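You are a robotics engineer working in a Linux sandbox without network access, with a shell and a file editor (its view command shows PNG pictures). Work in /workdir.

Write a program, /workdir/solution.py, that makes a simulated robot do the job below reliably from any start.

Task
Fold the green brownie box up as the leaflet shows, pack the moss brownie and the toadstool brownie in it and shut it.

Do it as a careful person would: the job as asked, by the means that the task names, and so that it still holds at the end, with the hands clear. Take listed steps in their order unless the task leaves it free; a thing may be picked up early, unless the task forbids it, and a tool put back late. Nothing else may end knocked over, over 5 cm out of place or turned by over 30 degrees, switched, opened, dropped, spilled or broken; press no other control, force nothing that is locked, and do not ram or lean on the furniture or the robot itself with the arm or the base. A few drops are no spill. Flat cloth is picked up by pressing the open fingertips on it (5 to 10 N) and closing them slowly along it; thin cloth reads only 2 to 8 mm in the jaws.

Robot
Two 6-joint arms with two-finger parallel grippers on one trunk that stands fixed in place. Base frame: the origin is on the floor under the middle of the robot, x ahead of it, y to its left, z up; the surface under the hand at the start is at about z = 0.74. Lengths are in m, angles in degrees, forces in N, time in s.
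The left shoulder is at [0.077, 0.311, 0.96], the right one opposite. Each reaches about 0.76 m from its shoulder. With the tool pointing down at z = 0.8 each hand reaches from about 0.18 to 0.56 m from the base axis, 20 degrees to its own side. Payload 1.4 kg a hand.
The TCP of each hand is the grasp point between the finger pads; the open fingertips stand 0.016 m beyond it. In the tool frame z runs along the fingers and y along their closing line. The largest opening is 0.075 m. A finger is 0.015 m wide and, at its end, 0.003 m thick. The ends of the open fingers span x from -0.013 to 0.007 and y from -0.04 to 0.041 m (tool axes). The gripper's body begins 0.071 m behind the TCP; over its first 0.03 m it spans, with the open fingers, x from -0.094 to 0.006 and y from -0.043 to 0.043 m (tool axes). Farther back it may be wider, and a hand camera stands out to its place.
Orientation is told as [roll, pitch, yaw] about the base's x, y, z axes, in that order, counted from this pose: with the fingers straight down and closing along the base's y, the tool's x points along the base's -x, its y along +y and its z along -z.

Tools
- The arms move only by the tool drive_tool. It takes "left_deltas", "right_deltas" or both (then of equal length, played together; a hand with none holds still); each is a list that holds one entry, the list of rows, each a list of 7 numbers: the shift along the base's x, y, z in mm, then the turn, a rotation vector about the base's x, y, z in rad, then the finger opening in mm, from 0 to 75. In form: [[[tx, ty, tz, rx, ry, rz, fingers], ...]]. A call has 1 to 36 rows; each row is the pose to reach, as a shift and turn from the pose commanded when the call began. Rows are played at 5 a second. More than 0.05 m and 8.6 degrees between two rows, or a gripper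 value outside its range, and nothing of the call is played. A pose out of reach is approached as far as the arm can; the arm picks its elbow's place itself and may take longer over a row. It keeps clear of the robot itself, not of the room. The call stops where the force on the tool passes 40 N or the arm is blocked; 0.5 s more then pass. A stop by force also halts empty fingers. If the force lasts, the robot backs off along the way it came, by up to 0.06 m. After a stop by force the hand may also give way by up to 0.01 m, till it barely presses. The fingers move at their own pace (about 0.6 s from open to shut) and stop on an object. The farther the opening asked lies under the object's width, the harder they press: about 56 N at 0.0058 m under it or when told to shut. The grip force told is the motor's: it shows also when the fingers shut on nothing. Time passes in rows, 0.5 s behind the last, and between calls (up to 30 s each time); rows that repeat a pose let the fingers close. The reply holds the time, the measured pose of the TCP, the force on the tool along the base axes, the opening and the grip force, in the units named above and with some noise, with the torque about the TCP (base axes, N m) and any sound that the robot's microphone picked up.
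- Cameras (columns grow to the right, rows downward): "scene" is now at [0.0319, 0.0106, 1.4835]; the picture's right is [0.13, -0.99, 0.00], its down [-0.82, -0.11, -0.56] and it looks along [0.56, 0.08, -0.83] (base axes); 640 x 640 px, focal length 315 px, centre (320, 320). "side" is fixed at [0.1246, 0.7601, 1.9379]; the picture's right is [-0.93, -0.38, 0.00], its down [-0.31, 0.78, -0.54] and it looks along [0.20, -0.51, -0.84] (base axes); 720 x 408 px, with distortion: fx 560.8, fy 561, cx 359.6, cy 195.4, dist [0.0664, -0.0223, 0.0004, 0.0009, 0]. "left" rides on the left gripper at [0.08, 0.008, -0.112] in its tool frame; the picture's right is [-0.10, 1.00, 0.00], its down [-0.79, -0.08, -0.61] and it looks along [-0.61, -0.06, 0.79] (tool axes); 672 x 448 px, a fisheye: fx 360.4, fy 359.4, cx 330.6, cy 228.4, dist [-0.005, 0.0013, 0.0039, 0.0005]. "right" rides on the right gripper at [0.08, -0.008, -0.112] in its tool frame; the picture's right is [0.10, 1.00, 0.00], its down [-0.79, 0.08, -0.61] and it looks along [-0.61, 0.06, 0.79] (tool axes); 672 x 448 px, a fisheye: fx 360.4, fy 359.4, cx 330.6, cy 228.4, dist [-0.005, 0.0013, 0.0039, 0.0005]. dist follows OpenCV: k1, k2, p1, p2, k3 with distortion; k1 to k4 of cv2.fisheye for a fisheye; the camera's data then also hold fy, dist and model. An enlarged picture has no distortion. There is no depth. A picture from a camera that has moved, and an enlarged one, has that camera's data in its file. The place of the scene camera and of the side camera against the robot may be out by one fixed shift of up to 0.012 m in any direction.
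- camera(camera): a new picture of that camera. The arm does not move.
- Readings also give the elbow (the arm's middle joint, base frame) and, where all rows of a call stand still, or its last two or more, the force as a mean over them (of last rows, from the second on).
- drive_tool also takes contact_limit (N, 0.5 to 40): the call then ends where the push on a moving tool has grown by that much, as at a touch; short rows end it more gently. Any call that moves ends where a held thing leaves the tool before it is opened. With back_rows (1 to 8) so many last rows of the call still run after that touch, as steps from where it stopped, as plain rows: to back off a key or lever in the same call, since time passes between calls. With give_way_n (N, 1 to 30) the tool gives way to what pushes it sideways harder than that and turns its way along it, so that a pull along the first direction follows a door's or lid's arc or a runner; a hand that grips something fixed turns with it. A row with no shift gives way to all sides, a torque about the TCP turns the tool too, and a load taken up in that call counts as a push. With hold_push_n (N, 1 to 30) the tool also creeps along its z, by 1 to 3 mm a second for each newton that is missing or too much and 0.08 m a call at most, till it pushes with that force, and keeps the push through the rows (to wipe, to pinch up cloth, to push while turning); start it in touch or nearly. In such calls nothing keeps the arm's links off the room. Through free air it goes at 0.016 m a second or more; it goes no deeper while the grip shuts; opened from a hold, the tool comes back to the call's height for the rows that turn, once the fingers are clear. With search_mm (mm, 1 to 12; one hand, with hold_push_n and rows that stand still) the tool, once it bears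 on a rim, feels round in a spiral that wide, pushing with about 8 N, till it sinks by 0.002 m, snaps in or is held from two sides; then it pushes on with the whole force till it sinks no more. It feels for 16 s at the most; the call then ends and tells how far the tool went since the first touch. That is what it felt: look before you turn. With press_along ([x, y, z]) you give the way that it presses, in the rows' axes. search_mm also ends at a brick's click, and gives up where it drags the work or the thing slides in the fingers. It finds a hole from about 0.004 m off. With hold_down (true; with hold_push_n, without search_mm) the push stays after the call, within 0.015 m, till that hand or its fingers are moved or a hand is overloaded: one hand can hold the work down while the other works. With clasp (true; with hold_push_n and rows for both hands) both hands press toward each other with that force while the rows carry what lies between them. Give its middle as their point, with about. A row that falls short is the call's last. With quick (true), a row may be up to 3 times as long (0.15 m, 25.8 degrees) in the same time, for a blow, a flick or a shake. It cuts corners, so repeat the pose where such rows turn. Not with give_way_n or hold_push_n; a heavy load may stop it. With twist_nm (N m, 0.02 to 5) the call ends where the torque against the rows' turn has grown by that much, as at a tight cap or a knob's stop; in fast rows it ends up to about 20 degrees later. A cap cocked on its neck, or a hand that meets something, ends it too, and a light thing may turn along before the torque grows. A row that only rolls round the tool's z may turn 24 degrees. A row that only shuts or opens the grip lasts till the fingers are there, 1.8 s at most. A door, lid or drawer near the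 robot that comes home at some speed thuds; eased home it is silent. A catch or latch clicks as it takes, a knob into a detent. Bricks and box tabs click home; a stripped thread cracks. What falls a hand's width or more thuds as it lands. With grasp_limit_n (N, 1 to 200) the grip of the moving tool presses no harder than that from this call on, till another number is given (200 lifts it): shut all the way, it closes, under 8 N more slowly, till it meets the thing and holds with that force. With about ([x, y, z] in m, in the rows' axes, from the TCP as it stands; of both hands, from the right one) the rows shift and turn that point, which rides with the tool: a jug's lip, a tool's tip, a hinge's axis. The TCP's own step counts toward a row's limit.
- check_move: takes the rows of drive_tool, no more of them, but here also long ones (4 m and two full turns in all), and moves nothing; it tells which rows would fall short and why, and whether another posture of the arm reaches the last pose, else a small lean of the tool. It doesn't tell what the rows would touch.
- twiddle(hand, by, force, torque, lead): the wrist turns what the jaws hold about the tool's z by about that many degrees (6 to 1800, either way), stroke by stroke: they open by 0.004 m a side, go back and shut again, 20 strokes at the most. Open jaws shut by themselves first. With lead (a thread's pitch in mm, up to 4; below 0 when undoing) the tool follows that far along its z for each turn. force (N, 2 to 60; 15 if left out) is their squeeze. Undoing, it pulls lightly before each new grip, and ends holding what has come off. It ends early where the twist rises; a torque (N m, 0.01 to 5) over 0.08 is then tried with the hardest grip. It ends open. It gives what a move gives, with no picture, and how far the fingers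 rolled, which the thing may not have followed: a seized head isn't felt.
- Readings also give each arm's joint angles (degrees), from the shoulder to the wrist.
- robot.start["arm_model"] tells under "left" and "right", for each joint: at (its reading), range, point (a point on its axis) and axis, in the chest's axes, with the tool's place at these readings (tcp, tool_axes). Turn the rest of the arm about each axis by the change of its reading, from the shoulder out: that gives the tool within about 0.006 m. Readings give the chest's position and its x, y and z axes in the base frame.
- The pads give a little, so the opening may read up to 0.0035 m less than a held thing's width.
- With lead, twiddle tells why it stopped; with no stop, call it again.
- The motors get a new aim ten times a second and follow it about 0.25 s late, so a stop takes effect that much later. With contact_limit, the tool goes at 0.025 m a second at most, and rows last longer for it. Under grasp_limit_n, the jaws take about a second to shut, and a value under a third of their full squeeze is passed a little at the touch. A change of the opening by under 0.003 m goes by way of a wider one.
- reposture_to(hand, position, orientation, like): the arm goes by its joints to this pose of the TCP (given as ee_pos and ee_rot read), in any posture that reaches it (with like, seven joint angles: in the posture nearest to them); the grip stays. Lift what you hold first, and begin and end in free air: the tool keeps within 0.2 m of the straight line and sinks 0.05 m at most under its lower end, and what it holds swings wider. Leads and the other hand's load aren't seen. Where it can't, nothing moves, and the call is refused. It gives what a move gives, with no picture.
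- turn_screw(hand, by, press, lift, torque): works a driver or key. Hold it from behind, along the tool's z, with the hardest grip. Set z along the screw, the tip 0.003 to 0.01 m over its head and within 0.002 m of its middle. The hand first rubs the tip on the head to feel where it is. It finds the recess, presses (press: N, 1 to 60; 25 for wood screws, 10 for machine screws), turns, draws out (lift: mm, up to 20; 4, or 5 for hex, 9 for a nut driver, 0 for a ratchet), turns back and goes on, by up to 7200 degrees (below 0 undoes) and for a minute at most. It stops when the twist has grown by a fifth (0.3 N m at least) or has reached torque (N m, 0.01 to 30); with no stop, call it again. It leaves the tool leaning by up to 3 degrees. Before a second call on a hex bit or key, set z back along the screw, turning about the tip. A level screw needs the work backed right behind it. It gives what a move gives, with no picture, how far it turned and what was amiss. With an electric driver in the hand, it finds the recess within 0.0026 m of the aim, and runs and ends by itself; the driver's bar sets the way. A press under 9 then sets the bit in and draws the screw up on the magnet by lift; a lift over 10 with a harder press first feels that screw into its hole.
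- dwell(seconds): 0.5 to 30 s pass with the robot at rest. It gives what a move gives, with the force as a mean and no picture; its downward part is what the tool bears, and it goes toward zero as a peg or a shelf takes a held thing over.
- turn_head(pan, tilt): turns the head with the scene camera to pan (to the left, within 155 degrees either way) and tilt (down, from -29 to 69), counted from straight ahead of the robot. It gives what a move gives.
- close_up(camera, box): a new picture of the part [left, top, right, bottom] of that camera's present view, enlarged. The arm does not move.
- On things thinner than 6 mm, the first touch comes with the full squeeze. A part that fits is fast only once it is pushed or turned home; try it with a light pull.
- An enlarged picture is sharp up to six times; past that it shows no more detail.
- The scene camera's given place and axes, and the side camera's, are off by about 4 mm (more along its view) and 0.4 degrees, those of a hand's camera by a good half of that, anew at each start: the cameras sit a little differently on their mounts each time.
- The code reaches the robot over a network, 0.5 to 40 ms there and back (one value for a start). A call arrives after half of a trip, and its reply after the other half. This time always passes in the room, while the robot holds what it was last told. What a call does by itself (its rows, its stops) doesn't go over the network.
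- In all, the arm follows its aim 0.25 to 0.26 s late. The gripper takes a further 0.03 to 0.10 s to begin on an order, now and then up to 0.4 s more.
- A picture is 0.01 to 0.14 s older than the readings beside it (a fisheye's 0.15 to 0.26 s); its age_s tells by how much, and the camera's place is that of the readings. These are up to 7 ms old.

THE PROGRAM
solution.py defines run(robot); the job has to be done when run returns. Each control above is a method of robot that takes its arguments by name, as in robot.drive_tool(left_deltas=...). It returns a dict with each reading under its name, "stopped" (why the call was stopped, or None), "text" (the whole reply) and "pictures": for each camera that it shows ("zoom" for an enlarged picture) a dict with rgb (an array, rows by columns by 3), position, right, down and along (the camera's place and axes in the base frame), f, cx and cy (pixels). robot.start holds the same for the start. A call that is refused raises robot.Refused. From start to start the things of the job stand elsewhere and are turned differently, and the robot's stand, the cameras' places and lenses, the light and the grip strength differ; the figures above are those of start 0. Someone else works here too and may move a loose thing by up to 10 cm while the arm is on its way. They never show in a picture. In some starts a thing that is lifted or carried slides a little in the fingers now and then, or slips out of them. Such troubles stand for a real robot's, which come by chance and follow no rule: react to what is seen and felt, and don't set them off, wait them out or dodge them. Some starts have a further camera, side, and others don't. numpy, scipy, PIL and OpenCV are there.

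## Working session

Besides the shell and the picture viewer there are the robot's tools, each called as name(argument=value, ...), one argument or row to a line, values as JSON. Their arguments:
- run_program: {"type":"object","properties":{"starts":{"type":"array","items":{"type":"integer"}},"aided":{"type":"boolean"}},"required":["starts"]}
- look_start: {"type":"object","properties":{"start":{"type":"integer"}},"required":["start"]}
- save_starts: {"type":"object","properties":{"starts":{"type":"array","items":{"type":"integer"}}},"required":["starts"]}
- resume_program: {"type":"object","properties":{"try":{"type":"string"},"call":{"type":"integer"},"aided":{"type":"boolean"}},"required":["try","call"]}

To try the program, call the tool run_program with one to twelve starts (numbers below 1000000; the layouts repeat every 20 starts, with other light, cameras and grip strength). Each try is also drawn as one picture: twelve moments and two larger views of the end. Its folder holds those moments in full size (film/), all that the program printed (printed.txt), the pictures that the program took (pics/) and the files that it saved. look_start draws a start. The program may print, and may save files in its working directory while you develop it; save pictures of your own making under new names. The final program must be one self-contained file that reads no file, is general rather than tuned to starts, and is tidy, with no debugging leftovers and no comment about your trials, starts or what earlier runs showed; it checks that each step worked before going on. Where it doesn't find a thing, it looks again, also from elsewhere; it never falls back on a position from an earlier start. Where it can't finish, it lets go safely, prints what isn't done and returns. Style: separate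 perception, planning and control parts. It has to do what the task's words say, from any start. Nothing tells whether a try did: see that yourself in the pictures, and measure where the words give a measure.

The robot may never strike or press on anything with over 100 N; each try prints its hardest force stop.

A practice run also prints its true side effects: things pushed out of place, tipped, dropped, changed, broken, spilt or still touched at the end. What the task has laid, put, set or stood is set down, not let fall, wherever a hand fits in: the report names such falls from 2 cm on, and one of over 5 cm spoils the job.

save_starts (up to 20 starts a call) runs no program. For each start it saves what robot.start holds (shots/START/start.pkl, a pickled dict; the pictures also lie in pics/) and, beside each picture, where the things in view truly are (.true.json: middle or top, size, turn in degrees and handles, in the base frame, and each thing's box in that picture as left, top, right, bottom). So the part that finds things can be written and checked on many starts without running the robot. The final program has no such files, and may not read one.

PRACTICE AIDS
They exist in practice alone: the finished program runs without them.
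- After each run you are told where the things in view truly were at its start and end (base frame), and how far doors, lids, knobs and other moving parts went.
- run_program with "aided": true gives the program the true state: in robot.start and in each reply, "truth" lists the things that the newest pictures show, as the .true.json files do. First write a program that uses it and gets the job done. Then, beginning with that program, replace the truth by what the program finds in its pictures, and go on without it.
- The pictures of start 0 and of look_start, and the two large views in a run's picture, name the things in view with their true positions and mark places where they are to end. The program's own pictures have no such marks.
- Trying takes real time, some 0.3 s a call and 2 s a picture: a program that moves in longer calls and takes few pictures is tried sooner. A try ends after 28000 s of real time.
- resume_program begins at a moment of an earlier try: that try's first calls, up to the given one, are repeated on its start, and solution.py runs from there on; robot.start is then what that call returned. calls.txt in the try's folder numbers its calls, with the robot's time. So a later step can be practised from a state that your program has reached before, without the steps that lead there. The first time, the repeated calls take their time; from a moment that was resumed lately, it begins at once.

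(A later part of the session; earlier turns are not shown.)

```bash
cd /workdir; wc -l dev/src/*.py
```

```text
  247 dev/src/a_geometry.py
  438 dev/src/b_perception.py
  253 dev/src/c_planning.py
  167 dev/src/d_control.py
  543 dev/src/e_job.py
 1648 total
```

```bash
cd /workdir; cat dev/src/a_geometry.py
```

```text
"""Folds the green brownie box, packs the two brownies in it and shuts it.

Lengths are in millimetres and angles in degrees; a pose is a 4 x 4 matrix in the robot's base frame. The card's own
frame lies under the middle of its base, with y toward the front wall and x toward the side that is far from the robot.
The parts: geometry, the models of arm and card, perception, planning, control, and the job itself.
"""
import re
from collections import Counter
from contextlib import suppress
from functools import partial

import cv2
import numpy as np
from scipy.ndimage import gaussian_filter1d
from scipy.spatial import ConvexHull
from scipy.spatial.transform import Rotation


class Stumble(Exception):
    """A move or a step didn't come out as it should."""


# ====================================================== geometry ======================================================

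X, Y, Z = np.eye(3)


def turn(axis, degrees):
    x, y, z = np.asarray(axis, float) / np.linalg.norm(axis)
    K = np.array([[0, -z, y], [z, 0, -x], [-y, x, 0]])
    return np.eye(3) + np.sin(np.radians(degrees)) * K + (1 - np.cos(np.radians(degrees))) * K @ K


def rotvec(R):
    return Rotation.from_matrix(R).as_rotvec()


def unit(degrees):
    return np.array([np.cos(np.radians(degrees)), np.sin(np.radians(degrees))])


def pose(R=np.eye(3), p=(0, 0, 0)):
    T = np.eye(4)
    T[:3, :3], T[:3, 3] = R, p
    return T


def shift(x, y, z):
    return pose(p=(x, y, z))


def twist(change, point=np.zeros(3)):
    """A shift (the first three numbers) and a turn about the point (the last three)."""
    R = Rotation.from_rotvec(change[3:], degrees=True).as_matrix()
    return pose(R, change[:3] + point - R @ point)


def about(point, axis, degrees):
    R = turn(axis, degrees)
    return pose(R, np.asarray(point, float) - R @ np.asarray(point, float))


def inv(T):
    return pose(T[:3, :3].T, -T[:3, :3].T @ T[:3, 3])


def apply(T, points):
    return np.asarray(points, float) @ T[:3, :3].T + T[:3, 3]


def blend(A, B, s):
    w = rotvec(B[:3, :3] @ A[:3, :3].T)
    return pose(Rotation.from_rotvec(w * s).as_matrix() @ A[:3, :3], A[:3, 3] + (B[:3, 3] - A[:3, 3]) * s)


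def apart(A, B):
    return np.linalg.norm(A[:3, 3] - B[:3, 3]), np.degrees(np.linalg.norm(rotvec(B[:3, :3] @ A[:3, :3].T)))


def bearing(vector):
    return np.degrees(np.arctan2(vector[1], vector[0]))


def block(xs, ys, zs):
    return np.array([(x, y, z) for x in xs for y in ys for z in zs], float)


def rod(a, b, radius):
    a, b = np.asarray(a, float), np.asarray(b, float)
    ring = radius * unit(np.arange(0, 360, 45)).T @ np.linalg.svd((b - a)[None])[2][1:]
    return np.vstack([a + (b - a) * s + ring for s in np.linspace(0, 1, 4)])


# ================================================== model of the arms =================================================

HANDS = ("left", "right")
OTHER = {"left": "right", "right": "left"}
TOOL_DOWN = np.diag([-1.0, 1.0, -1.0])
TIP = np.array([0.0, 0.0, 16.0])
SHOULDER = {"left": np.array([60.0, 300.0, 960.0]), "right": np.array([60.0, -300.0, 960.0])}
UPPER_ARM, FOREARM, FOREARM_BEND, WRIST_LINK = 264.0, 252.2, np.arctan2(60, 245), 74.0
WRIST_IN_TOOL = np.array([-44.0, 0.0, -166.3])
FINGER = [(16, -6, 3), (-6, -24, 8), (-28, -50, 14), (-55, -94, 20), (-71, -94, 20)]  # z, back edge's x, thickness
FINGER_END = np.array([(-20.6, 0.2, -4), (-2.9, 0.2, 16), (5, 1.2, 16), (5, 3.3, 16), (5.8, 6.4, -4)])  # as its camera sees it
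PLATFORM = block((20, 90, 168), (-380, 0, 380), (800, 893))


def inverse_kinematics(hand, T):
    across, along = T[:3, 0], T[:3, 2]
    wrist = apply(T, WRIST_IN_TOOL) - SHOULDER[hand]
    yaw = np.arctan2(wrist[1], wrist[0])
    out, side = np.array([np.cos(yaw), np.sin(yaw), 0]), np.array([-np.sin(yaw), np.cos(yaw), 0])
    pitch = np.arctan2(-along @ out, -along[2])
    r, z = wrist @ out - 20 + WRIST_LINK * np.sin(pitch), wrist[2] + WRIST_LINK * np.cos(pitch)
    span = np.hypot(r, z)
    cosine = (UPPER_ARM ** 2 + span ** 2 - FOREARM ** 2) / (2 * UPPER_ARM * span)
    lift = np.arctan2(r, z) - np.arccos(np.clip(cosine, -1, 1))
    fore = np.arctan2(UPPER_ARM * np.cos(lift) - z, r - UPPER_ARM * np.sin(lift)) + FOREARM_BEND
    rest = np.sin(pitch) * Z - np.cos(pitch) * out
    roll = np.arctan2(np.cross(rest, across) @ -along, rest @ across)
    return np.degrees([yaw, lift, fore - lift + np.pi / 2, pitch - fore + np.pi / 2,
                       np.arcsin(np.clip(along @ side, -1, 1)), roll])


def arm_chain(hand, q):
    """The TCP's pose, a point on each joint's axis, and these axes."""
    yaw, lift, elbow, bend = np.radians(q[:4])
    out, side = np.array([np.cos(yaw), np.sin(yaw), 0]), np.array([-np.sin(yaw), np.cos(yaw), 0])
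    fore = lift + elbow - np.pi / 2
    pitch = fore + bend - np.pi / 2
    S = SHOULDER[hand] + 20 * out
    E = S + UPPER_ARM * (np.sin(lift) * out + np.cos(lift) * Z)
    J = E + FOREARM * (np.cos(fore - FOREARM_BEND) * out - np.sin(fore - FOREARM_BEND) * Z)
    link, normal = -np.sin(pitch) * out - np.cos(pitch) * Z, np.cos(pitch) * out - np.sin(pitch) * Z
    W = J + WRIST_LINK * link
    along = turn(normal, q[4]) @ link
    across = turn(-along, q[5]) @ -normal
    R = np.column_stack([across, np.cross(along, across), along])
    return (pose(R, W - R @ WRIST_IN_TOOL), np.array([SHOULDER[hand], S, E, J, W, W]),
            np.array([Z, side, side, side, normal, -along]))


def tool_pose(hand, q):
    return arm_chain(hand, q)[0]


def joint_margin(hand, T):
    """Degrees that the joints have to spare at this pose; below zero where it is out of reach."""
    q = inverse_kinematics(hand, T)
    return min(q[1] + 88, 118 - q[1], q[2] - 20, 175 - q[2], 88 - abs(q[3]), 88 - abs(q[4]), 118 - abs(q[5]))


def joint_torques(hand, q, force, point):
    _, pivots, axes = arm_chain(hand, q)
    return np.cross(axes, point - pivots) @ force / 1000


def leaned_within_reach(hand, T):
    """T, leaned about the fingertips as far as the wrist and the elbow need."""
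    for _ in range(30):
        q = inverse_kinematics(hand, T)
        if q[3] < 83 and q[2] > 26:
            break
        T = about(apply(T, TIP), [*unit(q[0] - 90), 0], 2) @ T
    return T


def arm_solids(hand, T, gap):
    """Convex pieces of an arm whose TCP is at T; the nine of the fingers and the gripper's body come first."""
    pieces = [np.vstack([block((6, back), (s * gap / 2, s * (gap / 2 + thick)), (z,))
                         for z, back, thick in FINGER[k:k + 2]]) for k in range(4) for s in (1, -1)]
    pieces += [block((-94, -44, 6), (-48, 0, 48), (-101, -71)), rod((-44, 0, -101), (-44, 0, -200), 38),
               block((-14, 112), (-22, 22), (-140, -105))]
    joints = arm_chain(hand, inverse_kinematics(hand, T))[1]
    return [apply(T, piece) for piece in pieces] + [rod(joints[k], joints[k + 1], 45) for k in (1, 2, 3)]


# ============================================ model of the card and brownies ==========================================

TABLE, CARD, BOARD = 740.0, 3.0, 8.0
BROWNIE = np.array([50.0, 85.0, 20.0])
HALF, WALL = 71.5, 63.2


def mirrored(half):
    return half + [(-x, y) for x, y in reversed(half)]


def cut_pattern():
    """Panel name -> (parent, direction from its crease outward, the crease's offset, outline), lying flat."""
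    front, back = (0, 1), (0, -1)
    panels = {"base": (None, None, None, mirrored([(HALF, -HALF), (HALF, HALF)])),
              "front wall": ("base", front, HALF, mirrored([(73, HALF), (73, 134.7)])),
              "wall top": ("front wall", front, 134.7, mirrored([(69, 134.7), (69, 141.3)])),
              "inner wall": ("wall top", front, 141.3,
                             mirrored([(69, 141.3), (66, 202), (56, 202), (54, 205), (24, 205), (22, 202)])),
              "back wall": ("base", back, HALF, mirrored([(HALF, -134.7), (HALF, -HALF)])),
              "lid": ("back wall", back, 134.7, mirrored([(67.5, -266.5), (67.5, -134.7)])),
              "flap": ("lid", back, 266.5, mirrored([(50, -320), (62, -266.5)]))}
    side = [(HALF, -68.3), (134.6, -68.3), (134.6, 68.3), (HALF, 68.3)]
    ear = [(74.5, 68.3), (132.5, 68.3), (132.5, 108), (122.5, 128), (74.5, 128)]
    wing = [(67, -259), (121.5, -237.5), (121.5, -200.5), (110, -178), (100, -162), (88.5, -150), (77.5, -142.5),
            (67, -140)]
    for name, s in (("near", -1), ("far", 1)):
        panels[name + " side"] = ("base", (s, 0), HALF, [(s * x, y) for x, y in side][::s])
        panels[name + " wing"] = ("lid", (s, 0), 67.0, [(s * x, y) for x, y in wing][::s])
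        for end, t in (("front", 1), ("back", -1)):
            panels[f"{name} {end} ear"] = (name + " side", (0, t), 68.3, [(s * x, t * y) for x, y in ear][::s * t])
    return panels


PANELS = cut_pattern()
CREASES = list(PANELS)[1:]


def ears_of(side):
    return [name for name in CREASES if PANELS[name][0] == side]


def panel_poses(base, angles):
    """Where each panel's flat pattern has got to; a crease's angle is 0 when flat and 90 when folded up."""
    poses = {"base": base}
    for name in CREASES:
        parent, (x, y), offset, _ = PANELS[name]
        poses[name] = poses[parent] @ about((x * offset, y * offset, CARD / 2), (y, -x, 0), angles.get(name, 0.0))
    return poses


def panel_outlines(base, angles):
    return [apply(T, np.insert(PANELS[name][3], 2, CARD, axis=1)) for name, T in panel_poses(base, angles).items()]


def on_table(x, y, yaw):
    return pose(turn(Z, yaw), (x, y, TABLE))


def flattened(T):
    return on_table(T[0, 3], T[1, 3], bearing(T[:3, 0]))


def lasting_fold(bend):
    """The angle that a crease springs back to after it was held for a while at this bend."""
    return 0.65 * max(0.0, bend - 12.3)


def in_tray(base, T):
    return np.abs(apply(inv(base), T[:3, 3])[:2]).max() < HALF
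```

```bash
cd /workdir; cat dev/src/c_planning.py
```

```text
# ====================================================== planning ======================================================
# Poses of the tool in the card's frame, unless a base is given.

BLANK_SPOTS = {"near side": on_table(414, -215, -6), "far side": on_table(372, -215, -3)}
TRAY_SPOT, TRAY_YAW, WING_YAW = (400, -110), -3, -35


class Step:
    """A pose to pass, with the jaws' opening and the force that the tool's point `at` is to put on the work."""

    def __init__(self, T, gap=None, push=(0, 0, 0), at=TIP, rows=1):
        self.T, self.gap, self.push, self.at, self.rows = T, gap, np.asarray(push, float), np.asarray(at, float), rows

    def placed(self, base):
        return Step(base @ self.T, self.gap, base[:3, :3] @ self.push, self.at, self.rows)


def at(point, R, local=TIP):
    """The pose with orientation R that has the tool's point `local` at `point`."""
    return pose(R, np.asarray(point, float) - R @ np.asarray(local, float))


def pad_at(point, R, toward, gap):
    """Likewise for the tip of the finger that lies toward the given direction."""
    return at(point, R, TIP + np.sign(R[:, 1] @ toward) * gap / 2 * Y)


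def aimed(azimuth, tilt, spin):
    """Fingers tilted from straight down toward an azimuth, and spun about their own axis."""
    return turn(Z, azimuth) @ turn(Y, -tilt) @ turn(Z, spin) @ TOOL_DOWN


def leaning(about_x, about_y, spin=0):
    return turn(Y, about_y) @ turn(X, about_x) @ turn(Z, spin) @ TOOL_DOWN


def tool_axes(across, along):
    return np.column_stack([across, np.cross(along, across), along])


def lifted(T, height):
    return shift(0, 0, height) @ T


def backed(T, distance):
    return T @ shift(0, 0, -distance)


def between(states, step=6):
    """States filled in between the given ones, without the first."""
    return np.vstack([np.linspace(a, b, int(np.abs(np.subtract(b, a)).max() / step) + 2)[1:]
                      for a, b in zip(states, states[1:])])


def comfortable(hand, T):
    """Whether the arm reaches this pose with room to spare and clear of the robot's platform."""
    points = np.vstack(arm_solids(hand, T, 75)[:11])
    return joint_margin(hand, T) > 6 and (points - PLATFORM.max(0))[:, ::2].max(1).min() > 30


def parked(hand):
    return at([270, 430 if hand == "left" else -450, 920], TOOL_DOWN)


def tray_at(yaw, tilt):
    """The tray at its work spot, tipped forward over its front edge."""
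    return on_table(*TRAY_SPOT, yaw) @ about([0, HALF + CARD / 2, 0], X, -tilt)


def handiest(hand, options, bases):
    """The first of these poses that the arm reaches best wherever the card lies on its way."""
    return max(options, key=lambda T: sum(comfortable(hand, lifted(B @ T, z)) for B in bases for z in (0, 40)))


def blank_presser(base, goal, flat):
    """The open fingertips astride a crease near its end, where the table resists a turn least."""
    points = [(-55, -HALF), (55, -HALF)] * flat + [(-55, -135), (55, -200)]
    return handiest("right", [at([*point, CARD], aimed(0, tilt, 0)) for tilt in (0, 10, 20, 30) for point in points],
                    (base, goal))


def drag_stages(base, goal, grip):
    """Poses of the dragging hand. Card turns under it only while it slides, and lags; so the hand turns further than
    the card has to, and a short drag goes out and back."""
    start, end = base @ grip, goal @ grip
    swing = bearing((inv(base) @ goal)[:3, 0])
    end = about(apply(end, TIP), Z, 0.4 * swing) @ end
    if abs(swing) < 3 or apart(start, end)[0] > 5 * abs(swing):
        return [end]
    detour = max((spot[0, 3] - goal[0, 3] for spot in BLANK_SPOTS.values()), key=abs)
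    return [shift(detour, 0, 0) @ blend(start, end, 0.5), end]


def side_pinch(name, height):
    """Open jaws astride a flat side, the outer tip on the table; gives the pose and that tip in the tool's frame."""
    outward = PANELS[name][1][0]
    R = turn(Z, 90 - 90 * outward) @ turn(Y, 5) @ turn(Z, 90 * outward) @ TOOL_DOWN
    outer = TIP + np.sign(R[0, 1] * outward) * 37.5 * Y
    return at([outward * (HALF + WALL + 5), -25, height], R, outer), outer


SIDE_PUSHER = {"far side": "right", "near side": "left"}
BASE_HOLD = {"left": at([-25, 25, CARD], aimed(-60, 36, -90)), "right": at([22, -28, CARD], leaning(25, 4, 90))}
WALL_HOLD = at([10, 183, CARD], aimed(-85, 40, 90))


def side_pusher(name, angle, radius=50, force=0, facing=None):
    """One finger's pad behind a side that stands at this angle; it pushes square to the angle `facing`, if given."""
    outward, (c, s) = PANELS[name][1][0], unit(angle)
    if name == "far side":
        R, y = leaning(20, 10, 90), -25
    else:
        R, y = leaning(-35, np.interp(angle, [20, 110], [-12, -30]), -90), 28
    gap = np.interp(angle, [30, 90], [75, 28])
    T = pad_at([outward * (HALF + radius * c), y, radius * s + 2.5], R, outward * X, gap)
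    c, s = unit(facing or angle)
    return Step(T, gap, force * np.array([-outward * s, 0, c]))


def ear_grip(name, side_angle, ear_angle, depth=20, facing=None):
    """Jaws over an ear's upper edge, turned as for the ear's angle `facing` if that is given."""
    side, (_, end) = PANELS[name][:2]
    outward = PANELS[side][1][0]
    flat = at([outward * (132.5 - depth), end * 110, CARD / 2], tool_axes(outward * end * Y, -outward * X))
    T, turned = (panel_poses(np.eye(4), {side: side_angle, name: angle})[name] @ flat
                 for angle in (ear_angle, ear_angle if facing is None else facing))
    return at(apply(T, TIP), turned[:3, :3])


def side_grip(depth):
    """Jaws over the upper edge of the near side, which stands upright."""
    return at([-HALF, -25, WALL + CARD / 2 - depth], leaning(30, 0.4, 90))


def wall_raiser(wall, roll, x, force=0):
    """Shut fingertips behind the inner wall: `wall` is the front wall's angle, `roll` that of the creases above it."""
    heading = wall + roll
    crease = np.array([HALF, CARD / 2]) + WALL * unit(wall) + 6.6 * unit(wall + roll / 2)
    point = crease + 61 * unit(heading) - 18 * unit(max(heading, 58)) + 4 * unit(heading - 90)
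    return Step(at([x, *point], leaning(-45, -25)), 0, [0, *force * unit(heading + 90)])


def wall_roller(roll, force):
    """One fingertip on the inner wall; the other comes down behind the front wall and keeps it from falling back."""
    rolls = [45, 62, 78, 92, 120, 150]
    lean, room = np.interp(roll, rolls, [45, 46, 38, 30, 16, 6]), np.interp(roll, rolls, [8, 6, -1, -2, -1, 0])
    crease = np.array([HALF, WALL + CARD / 2]) + 6.6 * unit(90 + min(0.8 * roll, 87))
    point = crease + 38 * unit(90 + roll) + CARD / 2 * unit(roll)
    gap = (HALF + CARD / 2 + room - point[0]) / unit(lean)[0]
    return Step(pad_at([10, *point], leaning(-lean, -25), -Y, gap), gap, [0, -3, -force])


def wall_grip(height, y=68.3, x=-10, tilt=18):
    """Jaws astride the rolled front wall."""
    return at([x, y, height], leaning(0, -tilt))


def wall_presser(height):
    """Shut fingertips across the top of the rolled wall."""
    return at([-10, 64.5, height], leaning(0, -20, -90))


def wing_grip(name, angles):
    """Jaws on a wing's free end."""
    outward, (c, s) = PANELS[name][1][0], unit(-3 if name == "far wing" else 8)
    R = tool_axes(-np.array([outward * c, s, 0]), np.array([-outward * s, c, 0]))
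    return panel_poses(np.eye(4), angles)[name] @ at([outward * 111, -236, CARD / 2], R)


def flap_grip(angles):
    c, s = unit(20)
    return panel_poses(np.eye(4), angles)["flap"] @ at([0, -294.5, CARD / 2], tool_axes([-c, s, 0], [s, c, 0]))


def brownie_grip(brownie, tilt, roll=0):
    """Jaws on a brownie's long sides, leaning toward its +y end."""
    return brownie @ at([0, 10, 7], leaning(-tilt, roll, -90))


def brownie_pick(brownie):
    """The brownie's pose with +y toward the left shoulder, and the least tilt and roll with which the arm reaches."""
    if brownie[:3, 1] @ (SHOULDER["left"] - brownie[:3, 3]) < 0:
        brownie = brownie @ pose(turn(Z, 180))
    for _, tilt, roll in sorted((t + 4 * abs(r), t, r) for t in range(18, 48, 2) for r in range(-15, 16, 3)):
        if all(joint_margin("left", lifted(brownie_grip(brownie, tilt, roll), z)) > 6 for z in (0, 40)):
            return brownie, tilt, roll
    raise Stumble("the brownie is out of reach")


BERTHS = {"moss brownie": shift(-29, -7, CARD) @ pose(turn(Y, 3)),
          "toadstool brownie": shift(30, -7, CARD) @ pose(turn(Y, -6))}


def upper_tip_at(y, z, slope, way, gap, x, lean=-10):
    """Fingers one above the other, pointing along way * y and down by `slope`."""
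    return at([x, y, z], turn(X, way * (90 - slope)) @ turn(Y, lean) @ TOOL_DOWN, TIP + way * gap / 2 * Y)


def lid_pusher(wall, lid, slope, gap, off, force=0):
    """The upper fingertip behind the lid; the lower one ends up behind the back wall."""
    outward = unit(270 - wall - lid)
    point = np.array([-HALF, CARD / 2]) + WALL * unit(180 - wall) + 40 * unit(180 - wall - lid) + off * outward
    return Step(upper_tip_at(*point, slope, 1, gap, 15), gap, [0, *-force * outward], rows=4)


LID_RAISE = [(60, 8, 25, 36, 4.5), (80, 18, 30, 46, 4.5), (90, 30, 35, 52, 4), (90, 45, 41, 52, 3), (90, 57, 45, 52, 2)]


def fence(y):
    """Shut fingers before the front wall."""
    return upper_tip_at(y, 35, 25, -1, 0, 0)


def flap_pusher(y, z, force=0):
    """The upper fingertip on the flap; pushed home, the lower one meets the front wall."""
    return Step(upper_tip_at(y, z, 16, -1, 75, 0), 75, force * np.array([0, -1, -0.2]), rows=3)


def flap_tuck(angles):
    """The upper fingertip swings the flap in over the front wall, and then takes it down behind that wall."""
    hinge = apply(panel_poses(np.eye(4), angles)["flap"], [0, -PANELS["flap"][2], CARD / 2])[1:]
    first = 180 - angles["back wall"] - angles["lid"] - angles["flap"]
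    arc = [np.maximum(hinge + 29 * unit(heading), [52, 0]) for heading in np.linspace(first + 25, -78, 5)]
    return [flap_pusher(*point, force) for point, force in zip([*arc, (52, 90), (52, 82)], (0, 1, 3, 4, 5, 5, 5))]


def lid_presser(z):
    return upper_tip_at(40, z, 60, -1, 0, 0, -15)


def joint_path(hand, poses):
    """Poses that lead from each of the given ones to the next by the joints."""
    path = []
    for A, B in zip(poses, poses[1:]):
        first, last = inverse_kinematics(hand, A), inverse_kinematics(hand, B)
        count = int(max(*np.divide(apart(A, B), [35, 7]), np.abs(last - first).max() / 8)) + 1
        path += [tool_pose(hand, q) for q in np.linspace(first, last, count + 1)[1:]]
    return path


def route(hand, start, goal, height, gap):
    """Steps that rise to the height over the table, cross by the joints and come down to the goal."""
    def raised(T, level):
        return leaned_within_reach(hand, lifted(T, max(0, level - apply(T, TIP)[2])))

    def column(T):
        return [raised(T, z) for z in np.arange(TABLE + height, apply(T, TIP)[2] + 5, -30)[::-1]]

    up, down = column(start), column(goal)[::-1] + [goal]
    across = [raised(T, TABLE + height) for T in joint_path(hand, [(up or [start])[-1], down[0]])[:-1]]
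    return [Step(T) for T in up] + [Step(T, gap) for T in across + down]
```

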